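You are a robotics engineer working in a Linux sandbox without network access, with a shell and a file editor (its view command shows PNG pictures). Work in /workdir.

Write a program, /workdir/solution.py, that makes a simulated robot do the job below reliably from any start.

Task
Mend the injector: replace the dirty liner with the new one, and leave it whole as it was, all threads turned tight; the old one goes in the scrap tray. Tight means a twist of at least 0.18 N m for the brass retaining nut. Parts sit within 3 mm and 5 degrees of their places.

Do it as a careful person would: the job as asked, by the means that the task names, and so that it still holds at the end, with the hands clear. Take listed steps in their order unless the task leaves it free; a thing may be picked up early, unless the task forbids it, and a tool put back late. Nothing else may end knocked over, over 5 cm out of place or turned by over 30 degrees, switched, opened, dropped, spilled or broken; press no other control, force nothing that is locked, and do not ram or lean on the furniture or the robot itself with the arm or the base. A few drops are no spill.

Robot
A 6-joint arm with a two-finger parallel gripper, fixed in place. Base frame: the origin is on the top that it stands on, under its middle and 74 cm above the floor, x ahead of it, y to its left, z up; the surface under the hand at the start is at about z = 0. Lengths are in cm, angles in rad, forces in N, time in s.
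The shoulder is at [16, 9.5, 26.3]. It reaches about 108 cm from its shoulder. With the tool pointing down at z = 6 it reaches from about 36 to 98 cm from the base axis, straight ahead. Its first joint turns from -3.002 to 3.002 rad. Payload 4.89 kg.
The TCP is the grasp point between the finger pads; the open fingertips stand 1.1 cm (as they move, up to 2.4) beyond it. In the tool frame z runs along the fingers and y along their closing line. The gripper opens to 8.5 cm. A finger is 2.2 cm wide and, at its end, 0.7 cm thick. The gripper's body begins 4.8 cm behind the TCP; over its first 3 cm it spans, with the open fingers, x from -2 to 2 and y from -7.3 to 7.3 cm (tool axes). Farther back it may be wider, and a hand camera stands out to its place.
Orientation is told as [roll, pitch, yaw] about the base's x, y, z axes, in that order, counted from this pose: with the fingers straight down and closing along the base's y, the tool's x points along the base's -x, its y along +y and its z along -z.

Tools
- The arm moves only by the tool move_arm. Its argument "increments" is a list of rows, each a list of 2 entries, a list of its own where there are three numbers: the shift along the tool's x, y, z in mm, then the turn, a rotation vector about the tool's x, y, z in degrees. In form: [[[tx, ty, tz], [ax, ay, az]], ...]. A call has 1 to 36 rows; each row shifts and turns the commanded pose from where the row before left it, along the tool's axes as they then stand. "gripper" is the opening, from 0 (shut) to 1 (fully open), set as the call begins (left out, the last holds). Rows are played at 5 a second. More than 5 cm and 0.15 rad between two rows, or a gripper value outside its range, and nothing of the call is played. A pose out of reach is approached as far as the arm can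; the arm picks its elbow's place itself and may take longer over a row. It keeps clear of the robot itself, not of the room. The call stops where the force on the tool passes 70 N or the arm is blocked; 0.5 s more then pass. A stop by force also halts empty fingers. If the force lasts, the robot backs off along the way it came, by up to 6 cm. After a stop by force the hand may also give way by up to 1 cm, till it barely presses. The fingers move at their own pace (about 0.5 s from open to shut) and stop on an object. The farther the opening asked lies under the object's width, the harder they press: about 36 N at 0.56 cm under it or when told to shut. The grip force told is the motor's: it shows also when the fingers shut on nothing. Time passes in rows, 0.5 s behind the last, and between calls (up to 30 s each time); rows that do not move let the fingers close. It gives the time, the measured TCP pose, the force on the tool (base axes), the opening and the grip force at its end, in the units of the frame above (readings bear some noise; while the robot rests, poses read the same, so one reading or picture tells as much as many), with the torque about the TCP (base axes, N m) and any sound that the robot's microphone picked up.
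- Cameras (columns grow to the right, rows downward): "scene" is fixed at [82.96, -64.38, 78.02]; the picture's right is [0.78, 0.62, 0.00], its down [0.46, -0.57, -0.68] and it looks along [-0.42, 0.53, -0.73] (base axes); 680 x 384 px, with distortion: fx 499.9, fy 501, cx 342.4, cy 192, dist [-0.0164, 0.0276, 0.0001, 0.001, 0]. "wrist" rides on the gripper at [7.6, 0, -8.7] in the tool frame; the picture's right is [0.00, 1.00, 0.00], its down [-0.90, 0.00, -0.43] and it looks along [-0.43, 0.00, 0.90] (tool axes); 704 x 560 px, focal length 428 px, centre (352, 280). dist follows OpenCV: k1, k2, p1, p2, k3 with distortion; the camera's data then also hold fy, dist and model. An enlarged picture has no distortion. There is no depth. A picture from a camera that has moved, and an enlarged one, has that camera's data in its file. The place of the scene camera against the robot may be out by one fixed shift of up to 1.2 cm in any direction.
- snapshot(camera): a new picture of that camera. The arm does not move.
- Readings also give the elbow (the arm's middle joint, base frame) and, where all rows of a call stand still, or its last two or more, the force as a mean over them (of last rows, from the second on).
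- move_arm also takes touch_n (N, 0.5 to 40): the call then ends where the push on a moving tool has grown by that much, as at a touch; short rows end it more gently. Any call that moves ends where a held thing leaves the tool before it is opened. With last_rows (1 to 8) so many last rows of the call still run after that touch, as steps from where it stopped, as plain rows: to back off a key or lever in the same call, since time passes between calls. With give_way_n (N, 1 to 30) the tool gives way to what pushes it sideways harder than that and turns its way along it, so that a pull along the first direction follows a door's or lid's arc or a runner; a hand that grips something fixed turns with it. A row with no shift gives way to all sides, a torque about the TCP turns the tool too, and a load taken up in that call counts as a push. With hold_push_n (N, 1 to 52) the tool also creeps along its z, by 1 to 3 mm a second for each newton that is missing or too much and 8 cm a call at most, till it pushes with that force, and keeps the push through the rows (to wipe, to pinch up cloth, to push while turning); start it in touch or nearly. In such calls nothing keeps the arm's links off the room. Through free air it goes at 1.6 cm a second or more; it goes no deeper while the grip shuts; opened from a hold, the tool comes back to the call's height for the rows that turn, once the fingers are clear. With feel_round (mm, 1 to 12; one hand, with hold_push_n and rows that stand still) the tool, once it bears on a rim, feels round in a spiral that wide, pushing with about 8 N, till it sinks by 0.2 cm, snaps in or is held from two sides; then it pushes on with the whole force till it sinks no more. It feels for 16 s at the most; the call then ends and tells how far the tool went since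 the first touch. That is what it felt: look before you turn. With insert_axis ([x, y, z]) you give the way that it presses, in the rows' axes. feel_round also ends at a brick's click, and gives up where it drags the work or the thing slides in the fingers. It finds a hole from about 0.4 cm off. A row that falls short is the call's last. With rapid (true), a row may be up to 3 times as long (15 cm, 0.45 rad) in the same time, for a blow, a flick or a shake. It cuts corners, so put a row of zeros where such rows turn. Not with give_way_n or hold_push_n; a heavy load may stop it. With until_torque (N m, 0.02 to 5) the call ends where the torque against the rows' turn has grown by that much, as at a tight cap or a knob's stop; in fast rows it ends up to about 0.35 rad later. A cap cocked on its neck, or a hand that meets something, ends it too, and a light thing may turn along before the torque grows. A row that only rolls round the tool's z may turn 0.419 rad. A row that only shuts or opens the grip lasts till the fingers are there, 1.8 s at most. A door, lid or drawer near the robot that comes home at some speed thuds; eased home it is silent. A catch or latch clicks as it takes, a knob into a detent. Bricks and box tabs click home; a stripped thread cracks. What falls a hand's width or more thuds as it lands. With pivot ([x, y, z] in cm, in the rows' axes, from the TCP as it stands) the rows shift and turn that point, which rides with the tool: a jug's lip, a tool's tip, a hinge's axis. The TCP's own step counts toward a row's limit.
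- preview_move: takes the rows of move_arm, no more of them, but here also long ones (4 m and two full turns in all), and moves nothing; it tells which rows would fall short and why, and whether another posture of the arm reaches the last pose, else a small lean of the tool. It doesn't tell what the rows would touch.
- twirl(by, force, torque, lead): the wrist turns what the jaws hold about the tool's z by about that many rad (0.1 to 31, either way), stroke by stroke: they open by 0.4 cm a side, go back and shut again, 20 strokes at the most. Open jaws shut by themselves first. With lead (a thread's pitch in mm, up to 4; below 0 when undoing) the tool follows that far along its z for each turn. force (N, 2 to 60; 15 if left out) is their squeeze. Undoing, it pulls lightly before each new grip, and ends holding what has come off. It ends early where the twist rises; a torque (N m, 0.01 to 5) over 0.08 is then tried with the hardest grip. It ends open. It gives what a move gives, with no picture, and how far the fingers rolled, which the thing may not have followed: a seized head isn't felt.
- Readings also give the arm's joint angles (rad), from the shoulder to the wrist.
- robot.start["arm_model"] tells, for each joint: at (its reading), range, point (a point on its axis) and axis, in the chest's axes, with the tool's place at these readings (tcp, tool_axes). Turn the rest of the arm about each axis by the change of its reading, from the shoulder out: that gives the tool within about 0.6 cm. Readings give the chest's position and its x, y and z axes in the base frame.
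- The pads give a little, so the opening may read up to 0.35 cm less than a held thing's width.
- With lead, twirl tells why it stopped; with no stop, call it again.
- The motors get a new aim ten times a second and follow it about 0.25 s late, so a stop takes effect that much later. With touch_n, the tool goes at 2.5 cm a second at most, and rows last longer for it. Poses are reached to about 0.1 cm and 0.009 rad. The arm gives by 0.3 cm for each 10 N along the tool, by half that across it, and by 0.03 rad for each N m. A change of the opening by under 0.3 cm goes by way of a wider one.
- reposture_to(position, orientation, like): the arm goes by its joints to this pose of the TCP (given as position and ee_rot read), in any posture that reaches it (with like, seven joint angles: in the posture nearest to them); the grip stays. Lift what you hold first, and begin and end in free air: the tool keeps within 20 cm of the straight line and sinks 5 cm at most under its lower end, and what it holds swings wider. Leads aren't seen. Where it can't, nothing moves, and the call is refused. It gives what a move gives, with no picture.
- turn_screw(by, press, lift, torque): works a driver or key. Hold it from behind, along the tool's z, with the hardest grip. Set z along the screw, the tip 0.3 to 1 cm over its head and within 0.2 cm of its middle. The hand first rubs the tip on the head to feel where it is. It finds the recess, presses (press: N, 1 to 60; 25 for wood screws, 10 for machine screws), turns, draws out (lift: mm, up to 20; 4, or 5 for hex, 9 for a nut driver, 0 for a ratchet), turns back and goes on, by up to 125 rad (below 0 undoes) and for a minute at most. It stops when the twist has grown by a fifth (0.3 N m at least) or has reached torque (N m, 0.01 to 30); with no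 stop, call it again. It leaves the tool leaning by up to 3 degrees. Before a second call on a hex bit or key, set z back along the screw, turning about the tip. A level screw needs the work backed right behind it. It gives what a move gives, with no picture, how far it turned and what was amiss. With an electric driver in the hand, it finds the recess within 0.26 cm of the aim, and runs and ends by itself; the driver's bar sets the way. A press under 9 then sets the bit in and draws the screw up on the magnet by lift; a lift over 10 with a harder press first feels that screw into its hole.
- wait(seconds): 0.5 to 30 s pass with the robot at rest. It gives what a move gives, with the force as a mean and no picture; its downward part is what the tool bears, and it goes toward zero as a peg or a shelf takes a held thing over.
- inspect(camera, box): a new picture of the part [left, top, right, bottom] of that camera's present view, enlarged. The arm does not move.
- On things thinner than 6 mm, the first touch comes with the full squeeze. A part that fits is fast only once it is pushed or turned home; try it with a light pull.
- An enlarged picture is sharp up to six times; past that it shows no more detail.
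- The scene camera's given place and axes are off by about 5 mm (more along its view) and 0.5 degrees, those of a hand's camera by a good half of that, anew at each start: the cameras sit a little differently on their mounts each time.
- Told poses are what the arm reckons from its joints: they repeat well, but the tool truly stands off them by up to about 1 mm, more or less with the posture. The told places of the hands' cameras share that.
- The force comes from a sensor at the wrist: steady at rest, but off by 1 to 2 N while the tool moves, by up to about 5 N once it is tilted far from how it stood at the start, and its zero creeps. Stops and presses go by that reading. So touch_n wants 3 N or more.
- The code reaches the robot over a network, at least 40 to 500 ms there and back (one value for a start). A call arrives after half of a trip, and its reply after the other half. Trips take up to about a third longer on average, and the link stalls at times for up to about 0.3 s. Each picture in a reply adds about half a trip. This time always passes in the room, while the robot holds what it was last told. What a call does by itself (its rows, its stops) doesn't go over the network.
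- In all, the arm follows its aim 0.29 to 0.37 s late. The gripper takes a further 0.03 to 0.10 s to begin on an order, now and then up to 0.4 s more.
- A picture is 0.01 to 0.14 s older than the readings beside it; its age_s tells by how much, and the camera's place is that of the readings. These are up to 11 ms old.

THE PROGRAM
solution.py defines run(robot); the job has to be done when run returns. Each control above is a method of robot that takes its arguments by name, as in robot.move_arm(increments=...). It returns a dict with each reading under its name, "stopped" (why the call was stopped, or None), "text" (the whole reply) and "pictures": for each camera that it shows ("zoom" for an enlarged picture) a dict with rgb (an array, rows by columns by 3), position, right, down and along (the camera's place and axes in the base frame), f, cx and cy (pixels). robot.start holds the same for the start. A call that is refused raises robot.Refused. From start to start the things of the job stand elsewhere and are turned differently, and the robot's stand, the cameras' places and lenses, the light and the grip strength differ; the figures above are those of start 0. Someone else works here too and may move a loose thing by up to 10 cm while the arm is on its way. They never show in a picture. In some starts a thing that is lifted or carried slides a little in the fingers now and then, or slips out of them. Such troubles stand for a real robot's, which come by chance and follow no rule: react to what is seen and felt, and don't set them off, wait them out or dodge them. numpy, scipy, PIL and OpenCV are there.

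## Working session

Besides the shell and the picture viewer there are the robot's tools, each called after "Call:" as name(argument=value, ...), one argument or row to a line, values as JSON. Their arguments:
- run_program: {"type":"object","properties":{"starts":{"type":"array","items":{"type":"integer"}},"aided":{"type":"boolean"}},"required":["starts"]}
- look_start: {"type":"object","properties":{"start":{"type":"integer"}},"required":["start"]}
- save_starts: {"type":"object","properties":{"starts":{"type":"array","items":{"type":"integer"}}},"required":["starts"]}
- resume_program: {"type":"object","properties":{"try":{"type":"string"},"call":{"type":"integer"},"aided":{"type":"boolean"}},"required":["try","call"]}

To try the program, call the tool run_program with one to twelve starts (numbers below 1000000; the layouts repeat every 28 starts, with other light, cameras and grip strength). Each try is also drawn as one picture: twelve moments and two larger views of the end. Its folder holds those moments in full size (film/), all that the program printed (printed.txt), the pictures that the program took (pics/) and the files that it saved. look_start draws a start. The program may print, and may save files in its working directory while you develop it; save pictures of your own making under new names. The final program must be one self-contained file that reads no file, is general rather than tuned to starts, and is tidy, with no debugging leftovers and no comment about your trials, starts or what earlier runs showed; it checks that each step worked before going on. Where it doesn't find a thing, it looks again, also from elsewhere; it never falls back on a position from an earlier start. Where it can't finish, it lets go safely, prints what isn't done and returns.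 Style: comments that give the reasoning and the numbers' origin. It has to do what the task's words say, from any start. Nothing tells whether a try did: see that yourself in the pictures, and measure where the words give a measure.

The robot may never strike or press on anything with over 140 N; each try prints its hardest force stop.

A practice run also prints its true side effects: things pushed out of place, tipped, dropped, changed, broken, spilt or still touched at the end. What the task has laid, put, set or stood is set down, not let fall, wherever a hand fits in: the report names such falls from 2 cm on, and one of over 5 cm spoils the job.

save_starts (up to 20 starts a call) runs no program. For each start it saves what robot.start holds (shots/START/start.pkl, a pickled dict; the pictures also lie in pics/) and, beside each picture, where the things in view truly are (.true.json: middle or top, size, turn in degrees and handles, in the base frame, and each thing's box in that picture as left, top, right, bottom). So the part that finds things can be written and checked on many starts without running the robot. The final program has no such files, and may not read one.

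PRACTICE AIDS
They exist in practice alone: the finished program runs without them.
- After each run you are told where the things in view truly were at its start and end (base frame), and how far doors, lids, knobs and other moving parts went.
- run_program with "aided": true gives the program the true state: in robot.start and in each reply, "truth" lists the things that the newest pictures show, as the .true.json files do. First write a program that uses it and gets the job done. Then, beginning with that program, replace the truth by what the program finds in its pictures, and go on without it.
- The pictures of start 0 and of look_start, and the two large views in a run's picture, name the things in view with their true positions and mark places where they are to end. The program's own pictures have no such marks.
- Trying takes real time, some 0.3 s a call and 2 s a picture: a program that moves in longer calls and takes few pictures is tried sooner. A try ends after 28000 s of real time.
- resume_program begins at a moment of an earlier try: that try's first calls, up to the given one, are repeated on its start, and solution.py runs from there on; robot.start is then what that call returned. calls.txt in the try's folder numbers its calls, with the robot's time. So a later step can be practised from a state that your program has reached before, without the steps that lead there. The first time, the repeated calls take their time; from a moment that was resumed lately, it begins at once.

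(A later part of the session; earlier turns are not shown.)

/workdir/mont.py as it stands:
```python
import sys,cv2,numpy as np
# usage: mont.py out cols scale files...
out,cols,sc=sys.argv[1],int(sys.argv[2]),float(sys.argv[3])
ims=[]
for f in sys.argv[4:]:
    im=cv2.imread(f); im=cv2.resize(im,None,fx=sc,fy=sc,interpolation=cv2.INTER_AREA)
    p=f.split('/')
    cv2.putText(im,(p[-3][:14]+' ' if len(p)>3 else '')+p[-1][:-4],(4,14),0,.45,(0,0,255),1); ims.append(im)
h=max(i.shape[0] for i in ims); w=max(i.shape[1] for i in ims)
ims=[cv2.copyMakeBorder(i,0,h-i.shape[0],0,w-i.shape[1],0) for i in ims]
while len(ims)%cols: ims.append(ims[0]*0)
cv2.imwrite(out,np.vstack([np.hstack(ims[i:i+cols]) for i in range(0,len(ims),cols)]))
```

Call:
run_program(
  starts=[0,3,4,13],
  aided=true,
)

```text
start 0: the program ran to its end; ended at 359 s after 242 calls; force stops 0; side effects: none; picture: runs/012_start0/film.png
truly, at the start (base frame, cm): new liner middle [67.0, -19.4, 4.9], turned 0.0 degrees; septum head middle [49.0, -19.0, 10.6], turned 0.0 degrees; green septum cap middle [49.0, -19.0, 12.3], turned 0.0 degrees; brass retaining nut middle [49.0, -19.0, 9.1], turned 0.0 degrees; inj scrap top [32.1, -19.4, 0.4], turned 10.0 degrees; injector stand middle [49.0, -19.0, 4.4], turned 0.0 degrees; scrap tray middle [32.1, -19.4, 1.2], turned 10.0 degrees; liner board middle [67.0, -20.0, 2.2], turned 0.0 degrees; injector leaflet middle [68.6, 2.7, 13.3], turned -16.0 degrees; teal t-shirt middle [30.9, 10.8, 5.4], its own corners (two of the hem, then the upper outer ends) [[22.7, 13.8, 0.6], [26.1, 12.0, 0.5], [23.2, 6.0, 3.0], [23.5, 6.1, 0.5]], the middle of its top edge [33.4, 11.2, 9.6], 11% lying open; white laundry tub middle [32.0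, 11.0, 3.8], turned 0.0 degrees
truly, at the end (base frame, cm): septum head middle [48.9, -19.0, 10.6], turned 70.0 degrees; green septum cap middle [48.9, -19.0, 12.3], turned 70.0 degrees; brass retaining nut middle [48.9, -19.0, 9.1], turned 168.0 degrees; dirty liner middle [32.7, -19.4, 0.8], turned -79.0 degrees; inj scrap top [32.1, -19.4, 0.4], turned 10.0 degrees; injector stand middle [48.9, -19.0, 4.4], turned 2.0 degrees; scrap tray middle [32.1, -19.4, 1.2], turned 10.0 degrees; liner board middle [67.0, -20.0, 2.2], turned 0.0 degrees; injector leaflet middle [68.6, 2.7, 13.3], turned -16.0 degrees; teal t-shirt middle [30.9, 10.8, 5.4], its own corners (two of the hem, then the upper outer ends) [[22.7, 13.8, 0.6], [26.1, 12.0, 0.5], [23.2, 6.0, 3.0], [23.5, 6.1, 0.5]], the middle of its top edge [33.4, 11.2, 9.6], 11% lying open; white laundry tub middle [32.0, 11.0, 3.8], turned 0.0 degrees
The nut is tight at 0.40 N m.
The injector is mended.

start 3: the program ran to its end; ended at 236 s after 215 calls; force stops 0; side effects: inj liner old is still touched; picture: runs/012_start3/film.png
truly, at the start (base frame, cm): new liner middle [24.4, 62.0, 4.9], turned 90.0 degrees; septum head middle [24.0, 44.0, 10.6], turned 90.0 degrees; green septum cap middle [24.0, 44.0, 12.3], turned 90.0 degrees; brass retaining nut middle [24.0, 44.0, 9.1], turned 90.0 degrees; inj scrap top [20.4, 23.8, 0.4], turned 116.0 degrees; teal t-shirt middle [-5.8, 25.9, 5.4], its own corners (two of the hem, then the upper outer ends) [[-8.8, 17.7, 0.6], [-7.0, 21.1, 0.5], [-1.0, 18.2, 3.0], [-1.1, 18.5, 0.5]], the middle of its top edge [-6.2, 28.4, 9.6], 11% lying open; injector leaflet middle [1.5, 65.7, 13.3], turned 90.0 degrees; white laundry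 tub middle [-6.0, 27.0, 3.8], turned 90.0 degrees
truly, at the end (base frame, cm): new liner middle [24.4, 62.0, 4.9], turned 90.0 degrees; septum head middle [33.6, 34.1, 1.8], turned 76.0 degrees; green septum cap middle [33.6, 34.1, 3.5], turned 76.0 degrees; brass retaining nut middle [34.9, 44.6, 0.8], turned -127.0 degrees; dirty liner middle [20.3, 36.7, 25.9], turned -157.0 degrees; inj scrap top [20.4, 23.4, 0.4], turned 116.0 degrees; injector stand middle [24.0, 43.9, 4.4], turned 90.0 degrees; scrap tray middle [20.4, 23.4, 1.2], turned 116.0 degrees; teal t-shirt middle [-5.8, 25.9, 5.4], its own corners (two of the hem, then the upper outer ends) [[-8.8, 17.7, 0.6], [-7.0, 21.1, 0.5], [-1.0, 18.2, 3.0], [-1.1, 18.5, 0.5]], the middle of its top edge [-6.2, 28.4, 9.6], 11% lying open; white laundry tub middle [-6.0, 27.0, 3.8], turned 90.0 degrees; liner board middle [25.0, 62.0, 2.2], turned 90.0 degrees; injector leaflet middle [1.5, 65.7, 13.3], turned 90.0 degrees
While scrapping the dirty liner: the liner met no tray.
While scrapping the dirty liner: the hand did not get to [21.6 35.9 32. ].
While scrapping the dirty liner: the hand did not get to [24.  21.4 22.4].
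While scrapping the dirty liner: the hand did not get to [24.  21.4 22.4].
Not done: scrapping the dirty liner, putting the new liner in, putting the head back, putting the nut back, tightening the nut

start 4: the program ran to its end; ended at 386 s after 269 calls; force stops 0; side effects: none; picture: runs/012_start4/film.png
truly, at the start (base frame, cm): new liner middle [32.4, -20.7, 4.9], turned -160.0 degrees; septum head middle [51.0, -21.0, 10.6], turned -180.0 degrees; green septum cap middle [51.0, -21.0, 12.3], turned -180.0 degrees; brass retaining nut middle [51.0, -21.0, 9.1], turned -180.0 degrees; inj scrap top [73.5, -24.4, 0.4], turned 165.0 degrees; injector leaflet middle [27.4, -47.8, 13.3], turned 180.0 degrees; liner board middle [32.2, -20.2, 2.2], turned -160.0 degrees; injector stand middle [51.0, -21.0, 4.4], turned 180.0 degrees
truly, at the end (base frame, cm): septum head middle [50.9, -20.8, 10.6], turned 152.0 degrees; green septum cap middle [50.9, -20.8, 12.3], turned 152.0 degrees; brass retaining nut middle [50.9, -20.9, 9.1], turned 110.0 degrees; dirty liner middle [73.0, -24.5, 0.8], turned 106.0 degrees; inj scrap top [73.5, -24.4, 0.4], turned 165.0 degrees; injector stand middle [50.9, -20.9, 4.4], turned -179.0 degrees; liner board middle [32.2, -20.1, 2.2], turned -160.0 degrees; scrap tray middle [73.5, -24.4, 1.2], turned 165.0 degrees; injector leaflet middle [27.4, -47.8, 13.3], turned 180.0 degrees; teal t-shirt middle [69.1, -50.8, 5.4], its own corners (two of the hem, then the upper outer ends) [[77.3, -53.8, 0.6], [73.9, -52.0, 0.5], [76.8, -46.1, 3.0], [76.5, -46.1, 0.5]], the middle of its top edge [66.6, -51.2, 9.6], 11% lying open; white laundry tub middle [68.0, -51.0, 3.8], turned 180.0 degrees
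The nut is tight at 0.38 N m.
The injector is mended.

start 13: the program ran to its end; ended at 315 s after 175 calls; force stops 0; side effects: inj liner old is still touched; picture: runs/012_start13/film.png
truly, at the start (base frame, cm): new liner middle [35.2, -20.9, 4.9], turned 177.0 degrees; septum head middle [51.0, -21.0, 10.6], turned -180.0 degrees; green septum cap middle [51.0, -21.0, 12.3], turned -180.0 degrees; brass retaining nut middle [51.0, -21.0, 9.1], turned -180.0 degrees; inj scrap top [69.9, -24.1, 0.4], turned -168.0 degrees; injector stand middle [51.0, -21.0, 4.4], turned 180.0 degrees
truly, at the end (base frame, cm): new liner middle [35.2, -20.9, 4.9], turned 177.0 degrees; septum head middle [63.6, -14.4, 1.8], turned -165.0 degrees; green septum cap middle [63.6, -14.4, 3.5], turned -165.0 degrees; brass retaining nut middle [50.1, -10.0, 0.8], turned -169.0 degrees; dirty liner middle [69.4, -24.2, 16.5], turned -78.0 degrees; inj scrap top [69.5, -24.4, 0.4], turned -168.0 degrees; scrap tray middle [69.5, -24.4, 1.2], turned -168.0 degrees; injector stand middle [51.1, -21.1, 4.4], turned -178.0 degrees; teal t-shirt middle [69.1, -50.8, 5.4], its own corners (two of the hem, then the upper outer ends) [[77.3, -53.8, 0.6], [73.9, -52.0, 0.5], [76.8, -46.1, 3.0], [76.5, -46.1, 0.5]], the middle of its top edge [66.6, -51.2, 9.6], 11% lying open; white laundry tub middle [68.0, -51.0, 3.8], turned 180.0 degrees; liner board middle [35.3, -20.3, 2.2], turned 177.0 degrees
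While scrapping the dirty liner: the liner met no tray.
While scrapping the dirty liner: the liner met no tray.
While scrapping the dirty liner: the liner met no tray.
While scrapping the dirty liner: the liner met no tray.
Not done: scrapping the dirty liner, putting the new liner in, putting the head back, putting the nut back, tightening the nut
```

```bash
cd /workdir; for s in 3 13; do echo == $s; awk '/=== remove_head/{f=1} f' runs/012_start$s/log.txt | grep -v preview | cut -c1-230 | sed -n 14,42p; done
```

```text
== 3
  #110 t160.9 n1 d[ 0.   0.4 -0. ] r[0. 0. 0.] {} p[24.33, 44.05, 11.74] rot[0.005, -0.349, -3.103] F[0.3, -2.3, 0.5] Tz-0.07 gap0.63 gf23.4 j6 -2.442 
grip -> None dirty liner grasp [2.765 0.    8.72 ] [-0.342  0.    -0.94 ]
  #111 inspect
    fit dirty liner Pose([23.81 44.01  2.63],[0.02 0.01 1.  ],0.24) guess [23.95 43.99  2.6 ] TRUE dirty liner [23.9, 44.0, 6.6] tilt 1 yaw 87.0
see_grasp dirty liner [ 2.624 -0.021  8.737] [-0.327  0.    -0.945] 0.24
  #112 t164.8 n14 d[-23.    0.  -62.9] r[0. 0. 0.] {'touch_n': 7} p[24.4, 44.02, 18.38] rot[0.003, -0.351, -3.103] F[-0.8, -2.2, 0.0] Tz-0.13 gap0.63 gf23.4 j6 -2.443 
  #114 t166.1 n2 d[-16.3   0.  -44.7] r[0. 0. 0.] {} p[24.42, 44.04, 23.17] rot[0.002, -0.347, -3.102] F[-0.7, -1.8, 0.9] Tz-0.1 gap0.63 gf23.9 j6 -2.443 
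  #115 t171.2 n22 d[ 60.8 118.1  30.2] r[-19.  64.  90.] {} p[20.66, 29.1, 23.19] rot[-0.004, 0.758, 1.484] F[0.5, -1.1, 1.5] Tz-0.05 gap0.63 gf23.8 j6 -0.403 
  #116 t172.3 n2 d[-30.7   0.   32.3] r[0. 0. 0.] {} p[20.63, 29.09, 18.71] rot[-0.004, 0.758, 1.485] F[-0.2, -2.5, 0.5] Tz0.02 gap0.63 gf23.8 j6 -0.405 
  #117 snapshot
spot_slab -> None stand TRUE injector stand [24.0, 43.9, 4.4] tilt 0 yaw 90.0
spot_slab -> None liner board TRUE liner board [25.0, 62.0, 2.2] tilt 0 yaw 90.0
spot_slab -> None scrap tray TRUE scrap tray [20.4, 23.8, 1.2] tilt 0 yaw 116.0
  #137 t175.9 n2 d[ 28.5   0.  -29.9] r[0. 0. 0.] {} p[20.63, 29.1, 22.87] rot[-0.004, 0.758, 1.485] F[0.4, -3.3, 0.5] Tz-0.07 gap0.63 gf23.9 j6 -0.405 
  #138 t182.8 n31 d[ 36.4  47.6 -94.1] r[-65. -44. 163.] {} p[21.24, 36.53, 32.01] rot[0.0, -0.002, -1.651] F[-0.3, -1.7, -0.5] Tz-0.01 gap0.63 gf23.8 j6 2.484 
  #139 t183.8 n1 d[0. 0. 0.] r[0. 0. 0.] {} p[21.23, 36.53, 31.99] rot[0.0, -0.002, -1.651] F[-0.16, -1.84, -0.47] Tz-0.01 gap0.63 gf23.8 j6 2.482 
  #140 snapshot
spot_slab -> None stand TRUE injector stand [24.0, 43.9, 4.4] tilt 0 yaw 90.0
spot_slab -> None liner board TRUE liner board [25.0, 62.0, 2.2] tilt 0 yaw 90.0
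spot_slab -> None scrap tray TRUE scrap tray [20.4, 23.8, 1.2] tilt 0 yaw 116.0
  #148 t186.3 n2 d[ -1.9 -30.3   0. ] r[  0.   0. -15.] {} p[18.16, 36.38, 32.05] rot[0.0, -0.004, -1.402] F[0.9, -0.1, 0.5] Tz-0.01 gap0.63 gf23.3 j6 2.295 
  #149 t187.3 n1 d[0. 0. 0.] r[0. 0. 0.] {} p[18.19, 36.39, 32.03] rot[0.0, -0.003, -1.403] F[0.35, -0.1, 0.45] Tz-0.01 gap0.63 gf24.0 j6 2.295 
  #150 snapshot
spot_slab -> None stand TRUE injector stand [24.0, 43.9, 4.4] tilt 0 yaw 90.0
spot_slab -> None liner board TRUE liner board [25.0, 62.0, 2.2] tilt 0 yaw 90.0
spot_slab -> None scrap tray TRUE scrap tray [20.4, 23.8, 1.2] tilt 0 yaw 116.0
  #169 t191.0 n3 d[-2.2 40.   0. ] r[ 0.  0. 19.] {} p[22.22, 36.41, 32.02] rot[-0.004, -0.001, -1.735] F[0.1, -1.1, 0.0] Tz-0.01 gap0.63 gf23.5 j6 2.543 
  #170 t191.9 n1 d[0. 0. 0.] r[0. 0. 0.] {} p[22.2, 36.41, 32.02] rot[-0.002, -0.002, -1.733] F[-0.12, -1.25, -0.02] Tz-0.02 gap0.63 gf23.9 j6 2.543 
  #171 snapshot
== 13
grip -> None dirty liner grasp [2.736 0.    8.731] [-0.344  0.    -0.939]
  #119 inspect
    fit dirty liner Pose([ 51.14 -20.99   2.63],[ 0.01 -0.    1.  ],0.20) guess [ 51.08 -21.04   2.6 ] TRUE dirty liner [51.1, -21.1, 6.5] tilt 1 yaw -176.0
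see_grasp dirty liner [2.771 0.063 8.688] [-0.346  0.    -0.938] 0.2
  #120 t191.3 n14 d[-23.    0.  -62.9] r[0. 0. 0.] {'touch_n': 7} p[51.19, -20.53, 18.38] rot[-0.005, -0.351, -1.569] F[-0.4, -0.3, -1.1] Tz0.01 gap0.63 gf28.7 j6 0.988 
  #122 t192.8 n2 d[-16.4   0.  -44.8] r[0. 0. 0.] {} p[51.16, -20.54, 23.2] rot[-0.005, -0.351, -1.569] F[-0.2, -0.3, -0.3] Tz0.0 gap0.63 gf27.9 j6 0.988 
  #123 t199.0 n27 d[-144.6   71.2  -44. ] r[  26.   64. -126.] {} p[73.06, -20.7, 23.21] rot[0.005, 0.759, 0.794] F[-0.2, -0.4, 0.2] Tz-0.01 gap0.63 gf28.8 j6 -0.929 
  #124 t200.2 n2 d[-30.6   0.   32.2] r[0. 0. 0.] {} p[73.06, -20.68, 18.7] rot[0.005, 0.759, 0.792] F[0.7, -0.7, 0.5] Tz-0.08 gap0.63 gf28.7 j6 -0.927 
  #125 snapshot
spot_slab -> ([ 51.29 -21.26   0.  ],3.14) stand TRUE injector stand [51.1, -21.1, 4.4] tilt 0 yaw -178.0
spot_slab -> None liner board TRUE liner board [35.3, -20.3, 2.2] tilt 0 yaw 177.0
spot_slab -> None scrap tray TRUE scrap tray [69.9, -24.1, 1.2] tilt 0 yaw -168.0
  #127 t202.8 n2 d[ 28.3   0.  -29.8] r[0. 0. 0.] {} p[73.13, -20.7, 22.85] rot[0.005, 0.759, 0.792] F[0.5, -1.0, 0.2] Tz-0.09 gap0.63 gf28.6 j6 -0.929 
  #128 t205.6 n10 d[101.4  -1.6 -52.8] r[ -9. -44.  22.] {} p[67.18, -24.95, 32.02] rot[-0.002, -0.002, 0.38] F[0.2, -0.2, -0.6] Tz-0.03 gap0.63 gf28.7 j6 -0.972 
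  #129 t206.7 n1 d[0. 0. 0.] r[0. 0. 0.] {} p[67.18, -24.95, 32.0] rot[-0.001, 0.002, 0.38] F[0.05, 0.05, -0.66] Tz-0.01 gap0.63 gf28.7 j6 -0.972 
  #130 snapshot
spot_slab -> None stand TRUE injector stand [51.1, -21.1, 4.4] tilt 0 yaw -178.0
spot_slab -> None liner board TRUE liner board [35.3, -20.3, 2.2] tilt 0 yaw 177.0
spot_slab -> ([ 69.89 -23.96   0.  ],0.17) scrap tray TRUE scrap tray [69.9, -24.1, 1.2] tilt 0 yaw -168.0
  #131 t210.5 n10 d[-96.9   4.6  60.3] r[  9.  44. -22.] {} p[73.14, -20.73, 22.9] rot[0.0, 0.764, 0.789] F[-0.7, -0.5, 0.7] Tz0.03 gap0.63 gf28.9 j6 -0.922 
  #132 t211.8 n2 d[-28.3   0.   29.8] r[0. 0. 0.] {} p[73.1, -20.73, 18.76] rot[0.0, 0.763, 0.789] F[0.2, -1.3, 0.3] Tz-0.1 gap0.63 gf28.4 j6 -0.922 
  #133 t217.6 n4 d[-85.4   0.   89.9] r[0. 0. 0.] {'touch_n': 10.0} p[73.12, -20.71, 6.28] rot[0.002, 0.763, 0.789] F[0.1, -0.6, 0.9] Tz-0.04 gap0.63 gf28.6 j6 -0.922 
  #134 t221.0 n13 d[-17.2   0.   18.1] r[0. 0. 0.] {'touch_n': 3} p[73.15, -20.69, 3.87] rot[0.002, 0.766, 0.789] F[0.7, -0.4, 3.2] Tz-0.08 gap0.63 gf29.0 j6 -0.918 
>>> While scrapping the dirty liner: the liner met no tray.
  #135 t227.8 n4 d[ 102.3    0.  -107.7] r[0. 0. 0.] {'touch_n': 10.0} p[73.05, -20.69, 18.7] rot[0.0, 0.763, 0.789] F[0.2, -0.5, 0.3] Tz-0.04 gap0.63 gf29.0 j6 -0.922 
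  #137 t230.0 n5 d[  1.5 -26.6   0.8] r[-24.   0.  25.] {} p[74.34, -23.17, 18.71] rot[-0.005, 0.763, 0.176] F[0.6, -0.9, 0.1] Tz-0.09 gap0.63 gf28.9 j6 -0.429 
  #138 t231.0 n1 d[-0.  0.  0.] r[0. 0. 0.] {} p[74.35, -23.16, 18.72] rot[-0.005, 0.761, 0.178] F[0.63, -0.89, 0.24] Tz-0.08 gap0.63 gf29.0 j6 -0.431 
  #139 snapshot
spot_slab -> ([ 50.99 -21.26   0.  ],3.14) stand TRUE injector stand [51.1, -21.1, 4.4] tilt 0 yaw -178.0
```

```bash
cd /workdir && ls runs/012_start3/pics | grep wrist.png | tr '\n' ' '; ls runs/012_start13/pics | grep wrist.png | tr '\n' ' '; python3 mont.py my/m.jpg 4 0.55 $(ls runs/012_start3/pics/*wrist.png | sed -n '2,7p') $(ls runs/012_start13/pics/*wrist.png | tail -n 6 | head -2)
```

```text
000_wrist.png 004_wrist.png 020_wrist.png 025_wrist.png 142_wrist.png 167_wrist.png 177_wrist.png 198_wrist.png 203_wrist.png 215_wrist.png 000_wrist.png 004_wrist.png 019_wrist.png 024_wrist.png 028_wrist.png 033_wrist.png 038_wrist.png 152_wrist.png 157_wrist.png 168_wrist.png 173_wrist.png 183_wrist.png 188_wrist.png 197_wrist.png 203_wrist.png 
```

View /workdir/my/m.jpg

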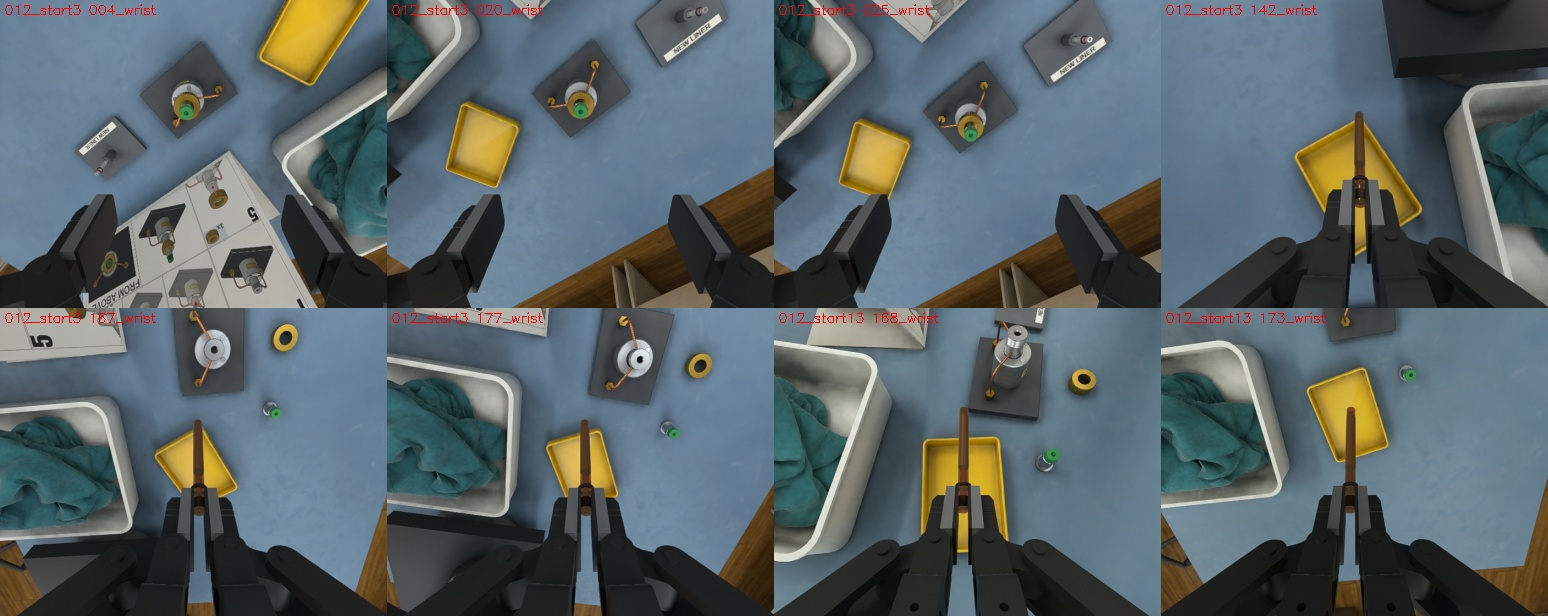

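```bash
cd /workdir && grep -B3 'did not get' runs/012_start3/log.txt | cut -c1-330 | head -9;  grep preview runs/012_start3/log.txt | cut -c1-200 | sed 's/#[0-9]*//' | sort | uniq -c | sort -rn | head -8; for s in 0 4; do echo == $s;  grep -E '^(grip|see_grasp|===)|fit (inj|brass|sept|new)' runs/012_start$s/log.txt | sed 's/grip -> None/GRIP/' | cut -c1-170 | awk '/=== scrap/{f=1} f' | uniq | grep -v 'GRIP brass' ; done
```

```text
  #203 preview would fall short: row 4, 5, 6 (row 4: the arm would meet the robot's body; short by 1.8 cm and 0.314 rad; no clear postu
  #205 t224.6 n2 d[ 28.5   0.  -29.9] r[0. 0. 0.] {} p[20.8, 28.45, 22.87] rot[-0.004, 0.759, 1.485] F[0.2, -2.7, 0.7] Tz-0.06 gap0.63 gf24.0 j6 -0.412 
  #206 t230.5 n31 d[ 35.6  47.3 -94.5] r[-66. -44. 164.] {} p[21.55, 34.49, 30.26] rot[0.0, 0.147, -1.066] F[0.3, -1.6, -0.1] Tz-0.03 gap0.63 gf24.2 j6 1.752 ["out of reach, approached as far as the arm can: row 26 (row 26: the arm would meet the robot's body; short by "]
>>> While scrapping the dirty liner: the hand did not get to [21.6 35.9 32. ].
  #207 t231.5 n1 d[0. 0. 0.] r[0. 0. 0.] {'touch_n': 10.0} p[21.54, 34.49, 30.26] rot[0.0, 0.146, -1.065] F[-0.03, -1.43, -0.16] Tz-0.03 gap0.63 gf23.7 j6 1.752 
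  #208 preview would fall short: row 1, 2, 3 (row 1: the arm would meet the robot's body; short by 8.9 cm and 0.314 rad; another postur
  #210 t232.6 n9 d[-135.5  -66.    26.3] r[ 11.  35. -23.] {} p[21.54, 34.49, 30.26] rot[0.0, 0.146, -1.065] F[0.1, -1.3, -0.3] Tz-0.04 gap0.63 gf23.5 j6 1.752 ["out of reach, approached as far as the arm can: row 1 (row 1: the arm would meet the robot's body; short by 1."]
>>> While scrapping the dirty liner: the hand did not get to [24.  21.4 22.4].
  #211 t233.5 n1 d[0. 0. 0.] r[0. 0. 0.] {'touch_n': 10.0} p[21.54, 34.49, 30.26] rot[0.0, 0.146, -1.065] F[-0.14, -1.25, -0.45] Tz-0.04 gap0.63 gf24.1 j6 1.752 
      2    preview would fall short: row 2, 3, 4 (row 2: the arm would meet the robot's body; short by 0.6 cm and 0.052 rad; no clear postu
      2    preview would fall short: row 1, 2, 3 (row 1: the arm would meet the robot's body; short by 8.9 cm and 0.314 rad; another postur
      1    preview would fall short: row 5, 6 (row 5: the arm would meet the robot's body; short by 2.6 cm and 0.524 rad; no clear posture 
      1    preview would fall short: row 5, 6 (row 5: the arm would meet the robot's body; short by 2.5 cm and 0.611 rad; no clear posture 
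      1    preview would fall short: row 5, 6 (row 5: the arm would meet the robot's body; short by 2.1 cm and 0.506 rad; no clear posture 
      1    preview would fall short: row 4, 5, 6 (row 4: the arm would meet the robot's body; short by 1.8 cm and 0.314 rad; no clear postu
      1    preview would fall short: row 4, 5, 6 (row 4: the arm would meet the robot's body; short by 1.7 cm and 0.297 rad; no clear postu
      1    preview would fall short: row 4, 5, 6 (row 4: the arm would meet the robot's body; short by 0.3 cm and 0.07 rad; no clear postur
== 0
=== scrap_liner -> None 
    fit new liner Pose([ 67.01 -19.41   1.  ],[0. 0. 1.],0.62) guess [ 66.72 -19.43   1.  ] TRUE new liner [67.0, -19.4, 4.9] tilt 0 yaw 0.0
GRIP new liner grasp [-0.053  0.     8.94 ] [ 0.003  0.    -1.   ]
    fit new liner Pose([ 66.94 -19.4    1.02],[0.01 0.   1.  ],0.36) guess [ 67.01 -19.43   1.  ] TRUE new liner [67.0, -19.4, 4.9] tilt 0 yaw 0.0
see_grasp new liner [0.009 0.028 8.917] [-0.004  0.    -1.   ] 0.36
    fit injector Pose([ 48.96 -19.01   8.8 ],[0. 0. 1.],0.68) guess [ 48.98 -19.02   8.8 ] TRUE injector stand [48.9, -19.0, 4.4] tilt 0 yaw 1.0
    fit new liner Pose([ 51.43 -19.33  10.99],[-0.01  0.    1.  ],0.42) guess [ 51.42 -19.38  10.83] TRUE new liner [51.4, -19.3, 14.8] tilt 0 yaw -11.0
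see_grasp new liner [-0.061  0.052  8.783] [ 0.019  0.    -1.   ] 0.42
    fit injector Pose([ 48.96 -19.     8.8 ],[0. 0. 1.],0.68) guess [ 48.96 -19.01   8.8 ] TRUE injector stand [48.9, -19.0, 4.4] tilt 0 yaw 1.0
    fit new liner Pose([ 51.44 -19.27  10.96],[-0.01  0.    1.  ],0.44) guess [ 51.45 -19.31  10.83] TRUE new liner [51.5, -19.3, 14.8] tilt 0 yaw -11.0
see_grasp new liner [-0.037  0.032  8.806] [ 0.016  0.    -1.   ] 0.44
    fit injector Pose([ 48.93 -19.02   8.8 ],[0. 0. 1.],0.61) guess [ 48.96 -19.     8.8 ] TRUE injector stand [48.9, -19.0, 4.4] tilt 0 yaw 1.0
=== insert_liner -> None 
    fit septum head Pose([ 40.57 -30.68   0.  ],[0. 0. 1.],0.52) guess [ 40.55 -30.67   0.  ] TRUE septum head [40.5, -30.7, 1.8] tilt 0 yaw 52.0
GRIP septum head grasp [-0.033  0.     3.37 ] [ 0.  0. -1.]
    fit septum head Pose([ 40.68 -30.68   0.02],[-0.03  0.01  1.  ],0.43) guess [ 40.57 -30.68  -0.  ] TRUE septum head [40.5, -30.7, 1.8] tilt 0 yaw 52.0
see_grasp septum head [-0.135  0.044  3.351] [ 0.031  0.    -1.   ] 0.43
    fit injector Pose([ 48.91 -19.02   8.8 ],[0. 0. 1.],0.58) guess [ 48.96 -19.     8.8 ] TRUE injector stand [48.9, -19.0, 4.4] tilt 0 yaw 1.0
    fit septum head Pose([ 51.43 -19.26  12.59],[-0.02  0.    1.  ],0.46) guess [ 51.42 -19.27  12.44] TRUE septum head [51.4, -19.3, 14.3] tilt 0 yaw 70.0
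see_grasp septum head [-0.034  0.016  3.224] [ 0.021  0.    -1.   ] 0.46
    fit septum head Pose([ 48.9  -18.99   8.8 ],[0. 0. 1.],0.51) guess [ 48.89 -18.98   8.8 ] TRUE septum head [48.9, -19.0, 10.6] tilt 0 yaw 70.0
=== refit_head -> None 
    fit brass nut Pose([ 49.66 -30.31   0.  ],[0. 0. 1.],0.64) guess [ 49.76 -30.68   0.  ] TRUE brass retaining nut [49.6, -30.4, 0.8] tilt 0 yaw 142.0
    fit brass nut Pose([ 49.65 -30.22   0.12],[-0.01  0.01  1.  ],0.62) guess [ 49.65 -30.32   0.  ] TRUE brass retaining nut [49.7, -30.3, 0.8] tilt 0 yaw 142.0
see_grasp brass nut [0.096 0.069 2.421] [ 0.012  0.    -1.   ] 0.62
    fit septum head Pose([ 48.92 -18.99   8.8 ],[0. 0. 1.],0.47) guess [ 48.92 -18.98   8.8 ] TRUE septum head [48.9, -19.0, 10.6] tilt 0 yaw 70.0
    fit brass nut Pose([ 51.28 -19.26  14.99],[-0.01  0.01  1.  ],0.66) guess [ 51.33 -19.29  14.83] TRUE brass retaining nut [51.3, -19.3, 15.7] tilt 0 yaw -179.0
see_grasp brass nut [0.075 0.027 2.382] [ 0.014 -0.    -1.   ] 0.66
=== refit_nut -> None 
    fit septum head Pose([ 48.96 -18.95   8.8 ],[0. 0. 1.],0.63) guess [ 48.98 -18.93   8.8 ] TRUE septum head [48.9, -19.0, 10.6] tilt 0 yaw 70.0
    fit brass nut Pose([ 49.05 -18.92   8.47],[0. 0. 1.],0.65) guess [ 48.96 -18.95   8.3 ] TRUE brass retaining nut [48.9, -19.0, 9.1] tilt 0 yaw 168.0
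=== tighten -> None 
== 4
=== scrap_liner -> None 
    fit new liner Pose([ 32.38 -20.76   1.  ],[0. 0. 1.],0.60) guess [ 32.66 -20.76   1.  ] TRUE new liner [32.4, -20.7, 4.9] tilt 0 yaw -160.0
GRIP new liner grasp [-0.071  0.     9.03 ] [ 0.003  0.    -1.   ]
    fit new liner Pose([ 32.44 -20.7    0.99],[-0.01 -0.    1.  ],0.36) guess [ 32.39 -20.7    1.  ] TRUE new liner [32.4, -20.7, 4.9] tilt 0 yaw -160.0
see_grasp new liner [-0.02  -0.001  9.039] [-0.004  0.    -1.   ] 0.36
    fit injector Pose([ 50.83 -20.93   8.8 ],[0. 0. 1.],0.56) guess [ 50.83 -20.9    8.8 ] TRUE injector stand [50.9, -20.9, 4.4] tilt 0 yaw -180.0
    fit new liner Pose([ 48.31 -21.56  10.97],[0.01 0.   1.  ],0.44) guess [ 48.33 -21.6   10.84] TRUE new liner [48.4, -21.6, 14.8] tilt 0 yaw -139.0
see_grasp new liner [-0.076 -0.043  8.901] [ 0.012  0.    -1.   ] 0.44
    fit injector Pose([ 50.85 -20.89   8.8 ],[0. 0. 1.],0.53) guess [ 50.83 -20.93   8.8 ] TRUE injector stand [50.9, -20.9, 4.4] tilt 0 yaw -180.0
=== insert_liner -> None 
    fit septum head Pose([ 60.27 -11.58   0.  ],[0. 0. 1.],0.40) guess [ 60.28 -11.57   0.  ] TRUE septum head [60.3, -11.6, 1.8] tilt 0 yaw 166.0
GRIP septum head grasp [0.008 0.    3.31 ] [ 0.001  0.    -1.   ]
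    fit septum head Pose([ 60.17 -11.53   0.08],[0.03 0.01 1.  ],0.40) guess [ 60.26 -11.56   0.  ] TRUE septum head [60.3, -11.5, 1.8] tilt 0 yaw 166.0
see_grasp septum head [-0.053 -0.074  3.229] [ 0.029  0.    -1.   ] 0.4
    fit injector Pose([ 50.86 -20.87   8.8 ],[0. 0. 1.],0.52) guess [ 50.83 -20.93   8.8 ] TRUE injector stand [50.9, -20.9, 4.4] tilt 0 yaw -180.0
    fit septum head Pose([ 48.41 -21.6   12.55],[0.01 0.   1.  ],0.42) guess [ 48.41 -21.65  12.45] TRUE septum head [48.4, -21.6, 14.2] tilt 0 yaw 151.0
see_grasp septum head [ 0.023 -0.045  3.209] [ 0.016  0.    -1.   ] 0.42
    fit septum head Pose([ 50.91 -20.86   8.8 ],[0. 0. 1.],0.44) guess [ 50.92 -20.86   8.8 ] TRUE septum head [51.0, -20.9, 10.6] tilt 0 yaw 151.0
=== refit_head -> None 
    fit brass nut Pose([51.3  -9.96  0.  ],[0. 0. 1.],0.64) guess [ 51.17 -10.19   0.  ] TRUE brass retaining nut [51.4, -10.0, 0.8] tilt 0 yaw -162.0
    fit brass nut Pose([51.27 -9.85  0.14],[0.01 0.01 1.  ],0.65) guess [51.3  -9.96  0.  ] TRUE brass retaining nut [51.3, -9.9, 0.8] tilt 0 yaw -162.0
see_grasp brass nut [ 0.084 -0.085  2.397] [ 0.008 -0.    -1.   ] 0.65
    fit septum head Pose([ 50.89 -20.85   8.8 ],[0. 0. 1.],0.39) guess [ 50.9  -20.85   8.8 ] TRUE septum head [51.0, -20.9, 10.6] tilt 0 yaw 151.0
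    fit brass nut Pose([ 48.41 -21.58  14.89],[0.01 0.01 1.  ],0.58) guess [ 48.42 -21.61  14.76] TRUE brass retaining nut [48.4, -21.6, 15.6] tilt 0 yaw 156.0
see_grasp brass nut [ 0.002 -0.029  2.415] [ 0.012 -0.    -1.   ] 0.58
=== refit_nut -> None 
    fit septum head Pose([ 50.85 -20.84   8.8 ],[0. 0. 1.],0.58) guess [ 50.84 -20.82   8.8 ] TRUE septum head [50.9, -20.8, 10.6] tilt 0 yaw 152.0
    fit brass nut Pose([ 50.78 -20.78   8.48],[0. 0. 1.],0.58) guess [ 50.85 -20.84   8.3 ] TRUE brass retaining nut [50.9, -20.9, 9.1] tilt 0 yaw 110.0
=== tighten -> None 
```

```bash
cd /workdir && awk '/=== survey/{f=1} /=== remove_nut/{f=0} f' runs/012_start0/log.txt | grep -v -E 'preview|inspect' | sed -E 's/ rot\[[^]]*\]//; s/ gf[0-9.]*//' | cut -c1-175 | tail -n 48
```

```text
  #26 t26.2 n1 d[0. 0. 0.] r[0. 0. 0.] {'touch_n': 10.0, 'gripper': 0.606} p[49.06, -18.93, 15.92] F[0.14, -0.07, 0.4] Tz0.02 gap5.21 j6 2.7 
    fit septum head Pose([ 49.07 -19.01   8.8 ],[0. 0. 1.],0.57) guess [ 49.08 -19.01   8.8 ] TRUE septum head [49.0, -19.0, 10.6] tilt 0 yaw 0.0
  #28 t27.4 n1 d[0.2 0.2 0. ] r[0. 0. 0.] {'gripper': 0.606} p[49.12, -19.0, 15.9] F[0.1, 0.0, 0.8] Tz0.02 gap5.21 j6 2.7 
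  #29 t30.3 n11 d[ 0.  0. 51.] r[0. 0. 0.] {'touch_n': 6} p[49.06, -19.01, 10.86] F[0.2, -0.1, 0.2] Tz0.02 gap5.21 j6 2.698 
  #30 t32.2 n2 d[0. 0. 0.] r[0. 0. 0.] {'gripper': 0.335} p[49.03, -19.04, 10.87] F[0.34, -0.69, 0.85] Tz0.02 gap3.46 j6 2.698 
grip -> None brass nut grasp [0.038 0.    2.57 ] [-0.004  0.    -1.   ]
    fit brass nut Pose([ 49.13 -19.02   8.43],[ 0.02 -0.    1.  ],0.49) guess [ 49.06 -19.05   8.3 ] TRUE brass retaining nut [49.0, -19.0, 9.1] tilt 0 yaw 0.0
see_grasp brass nut [ 0.1   -0.046  2.439] [ 0.012  0.    -1.   ] 0.49
  #32 t34.3 n1 d[ 0.  0. -1.] r[0. 0. 0.] {} p[49.03, -19.04, 10.87] F[0.9, 0.5, -1.7] Tz0.06 gap3.46 j6 2.698 
  #33 t38.8 n19 d[ 0.   0.  -1.8] r[   0.    0. -315.] {} p[49.0, -19.07, 11.02] F[-2.9, -2.7, -2.8] Tz-0.03 gap3.46 j6 -2.806 
  #34 t41.2 n1 d[0. 0. 0.] r[0. 0. 0.] {'gripper': 0.606} p[48.98, -19.07, 10.91] F[0.05, 0.15, 0.04] Tz0.01 gap5.12 j6 -2.8 
  #35 t42.1 n1 d[0. 0. 1.] r[0. 0. 0.] {} p[49.08, -19.01, 10.98] F[0.1, -0.3, 0.2] Tz0.0 gap5.12 j6 -2.798 
  #36 t45.6 n14 d[0. 0. 0.] r[  0.   0. 315.] {} p[49.06, -19.03, 10.95] F[0.4, -0.1, 0.4] Tz0.0 gap5.12 j6 2.698 
  #37 t47.5 n2 d[0. 0. 0.] r[0. 0. 0.] {'gripper': 0.335} p[49.04, -19.01, 10.97] F[0.04, 0.01, 1.08] Tz0.02 gap3.6 j6 2.698 
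grip -> None brass nut grasp [0.026 0.    2.495] [-0.  0. -1.]
  #38 t49.3 n1 d[ 0.  0. -1.] r[0. 0. 0.] {} p[49.04, -19.01, 10.98] F[0.7, 0.0, -3.1] Tz0.03 gap3.6 j6 2.698 
  #39 t53.8 n19 d[ 0.   0.  -1.8] r[   0.    0. -315.] {} p[49.0, -19.06, 11.19] F[-1.9, -2.9, -2.9] Tz-0.02 gap3.6 j6 -2.805 
  #40 t56.2 n1 d[0. 0. 0.] r[0. 0. 0.] {'gripper': 0.606} p[49.0, -19.06, 11.08] F[0.01, -0.16, 0.21] Tz0.01 gap5.12 j6 -2.8 
  #41 t57.1 n1 d[0. 0. 1.] r[0. 0. 0.] {} p[49.09, -18.97, 11.17] F[0.3, -0.2, 0.0] Tz0.01 gap5.12 j6 -2.798 
  #42 t60.6 n14 d[0. 0. 0.] r[  0.   0. 315.] {} p[49.09, -18.99, 11.2] F[0.1, -0.5, 0.1] Tz0.01 gap5.12 j6 2.7 
  #43 t62.5 n2 d[0. 0. 0.] r[0. 0. 0.] {'gripper': 0.335} p[49.08, -19.01, 11.22] F[0.2, -0.53, 0.61] Tz0.01 gap3.46 j6 2.7 
grip -> None brass nut grasp [0.   0.   2.57] [-0.005  0.    -1.   ]
  #44 t64.3 n1 d[ 0.  0. -1.] r[0. 0. 0.] {} p[49.08, -19.01, 11.22] F[1.3, -0.8, -3.3] Tz0.01 gap3.46 j6 2.7 
  #45 t68.8 n19 d[ 0.   0.  -1.8] r[   0.    0. -315.] {} p[49.03, -19.08, 11.39] F[-1.7, -1.6, -3.5] Tz-0.02 gap3.46 j6 -2.812 
  #46 t70.2 n6 d[ 0.  0. -8.] r[0. 0. 0.] {'touch_n': 6} p[49.01, -18.99, 11.38] F[-1.7, 2.0, 0.2] Tz0.02 gap3.46 j6 -2.81 ['stopped in row 4: the force on the tool changed by
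  #47 t71.3 n2 d[0. 0. 0.] r[0. 0. 0.] {} p[49.01, -18.99, 11.38] F[-1.76, 2.22, 0.36] Tz0.02 gap3.46 j6 -2.81 
  #48 t73.2 n1 d[0. 0. 0.] r[0. 0. 0.] {'gripper': 0.606} p[49.05, -19.04, 11.31] F[-0.11, 0.04, 0.08] Tz0.02 gap5.12 j6 -2.801 
  #49 t74.1 n1 d[0.  0.  0.3] r[0. 0. 0.] {} p[49.05, -19.04, 11.31] F[-0.1, -0.2, 0.6] Tz0.0 gap5.12 j6 -2.801 
  #50 t77.6 n14 d[0. 0. 0.] r[  0.   0. 315.] {} p[49.03, -19.05, 11.26] F[0.2, -0.1, 0.2] Tz0.01 gap5.12 j6 2.698 
  #51 t78.5 n1 d[ 0.2 -0.4  0. ] r[0. 0. 0.] {} p[49.1, -18.99, 11.25] F[0.0, 0.0, 0.1] Tz0.02 gap5.12 j6 2.698 
  #52 t80.5 n2 d[0. 0. 0.] r[0. 0. 0.] {'gripper': 0.335} p[49.09, -18.98, 11.26] F[-0.03, -0.12, 0.73] Tz0.02 gap3.6 j6 2.698 
grip -> None brass nut grasp [-0.01  0.    2.41] [-0.002  0.    -1.   ]
  #53 t82.2 n1 d[ 0.  0. -1.] r[0. 0. 0.] {} p[49.09, -18.98, 11.26] F[0.7, -0.9, -3.0] Tz0.01 gap3.6 j6 2.698 
  #54 t87.7 n19 d[ 0.   0.  -1.8] r[   0.    0. -315.] {} p[49.08, -19.01, 11.57] F[0.1, -0.7, -0.3] Tz0.02 gap3.6 j6 -2.801 
  #55 t89.6 n6 d[ 0.  0. -8.] r[0. 0. 0.] {'touch_n': 6} p[49.08, -19.03, 12.34] F[0.1, -0.5, -0.7] Tz0.0 gap3.6 j6 -2.801 
  #56 t91.7 n7 d[  0.    0.  -33.7] r[0. 0. 0.] {'touch_n': 7} p[49.09, -18.97, 15.7] F[0.3, -0.2, -1.3] Tz0.0 gap3.6 j6 -2.8 
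  #58 t92.7 n1 d[ 0.   0.  -6.2] r[0. 0. 0.] {} p[49.11, -18.98, 16.31] F[0.2, -0.1, -0.5] Tz-0.01 gap3.6 j6 -2.8 
  #59 t94.6 n6 d[111.   22.3  -0.1] r[ 0. -0. 39.] {} p[49.57, -30.55, 16.28] F[0.3, 0.1, -0.4] Tz0.02 gap3.6 j6 -2.285 
  #60 t99.9 n3 d[  0.2   0.  115. ] r[0. 0. 0.] {'touch_n': 10.0} p[49.59, -30.54, 4.83] F[0.2, -0.3, -0.3] Tz0.02 gap3.6 j6 -2.286 
    fit brass nut Pose([ 49.64 -30.42   2.52],[-0.   -0.02  1.  ],0.72) guess [ 49.59 -30.52   2.42] TRUE brass retaining nut [49.6, -30.4, 3.2] tilt 0 yaw 142.0
see_grasp brass nut [-0.118 -0.035  2.308] [ 0.014 -0.    -1.   ] 0.72
  #62 t101.3 n2 d[0. 0. 0.] r[0. 0. 0.] {} p[49.59, -30.54, 4.84] F[0.15, -0.23, -0.54] Tz0.02 gap3.6 j6 -2.286 
check_grasp -> None brass nut grasp [-0.01  0.    2.41] [-0.002  0.    -1.   ]
  #63 t102.2 n1 d[ 0.  0. 15.] r[0. 0. 0.] {} p[49.59, -30.52, 3.34] F[0.0, -0.1, -0.3] Tz0.01 gap3.6 j6 -2.286 
  #64 t104.0 n10 d[ 0.  0. 20.] r[0. 0. 0.] {'touch_n': 4} p[49.59, -30.53, 2.45] F[0.5, -0.2, 0.8] Tz0.03 gap3.6 j6 -2.286 ['stopped in row 6: the force on the tool changed b
  #65 t105.2 n2 d[0. 0. 0.] r[0. 0. 0.] {} p[49.59, -30.53, 2.45] F[0.29, -0.14, 0.61] Tz0.02 gap3.6 j6 -2.286 
  #66 t106.2 n1 d[0. 0. 0.] r[0. 0. 0.] {'gripper': 0.606} p[49.59, -30.53, 2.44] F[0.27, -0.13, 0.44] Tz0.03 gap5.12 j6 -2.286 
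  #67 t107.1 n1 d[ -0.  -0. -40.] r[0. 0. 0.] {} p[49.56, -30.52, 6.43] F[0.2, -0.6, 0.0] Tz-0.01 gap5.12 j6 -2.286 
```

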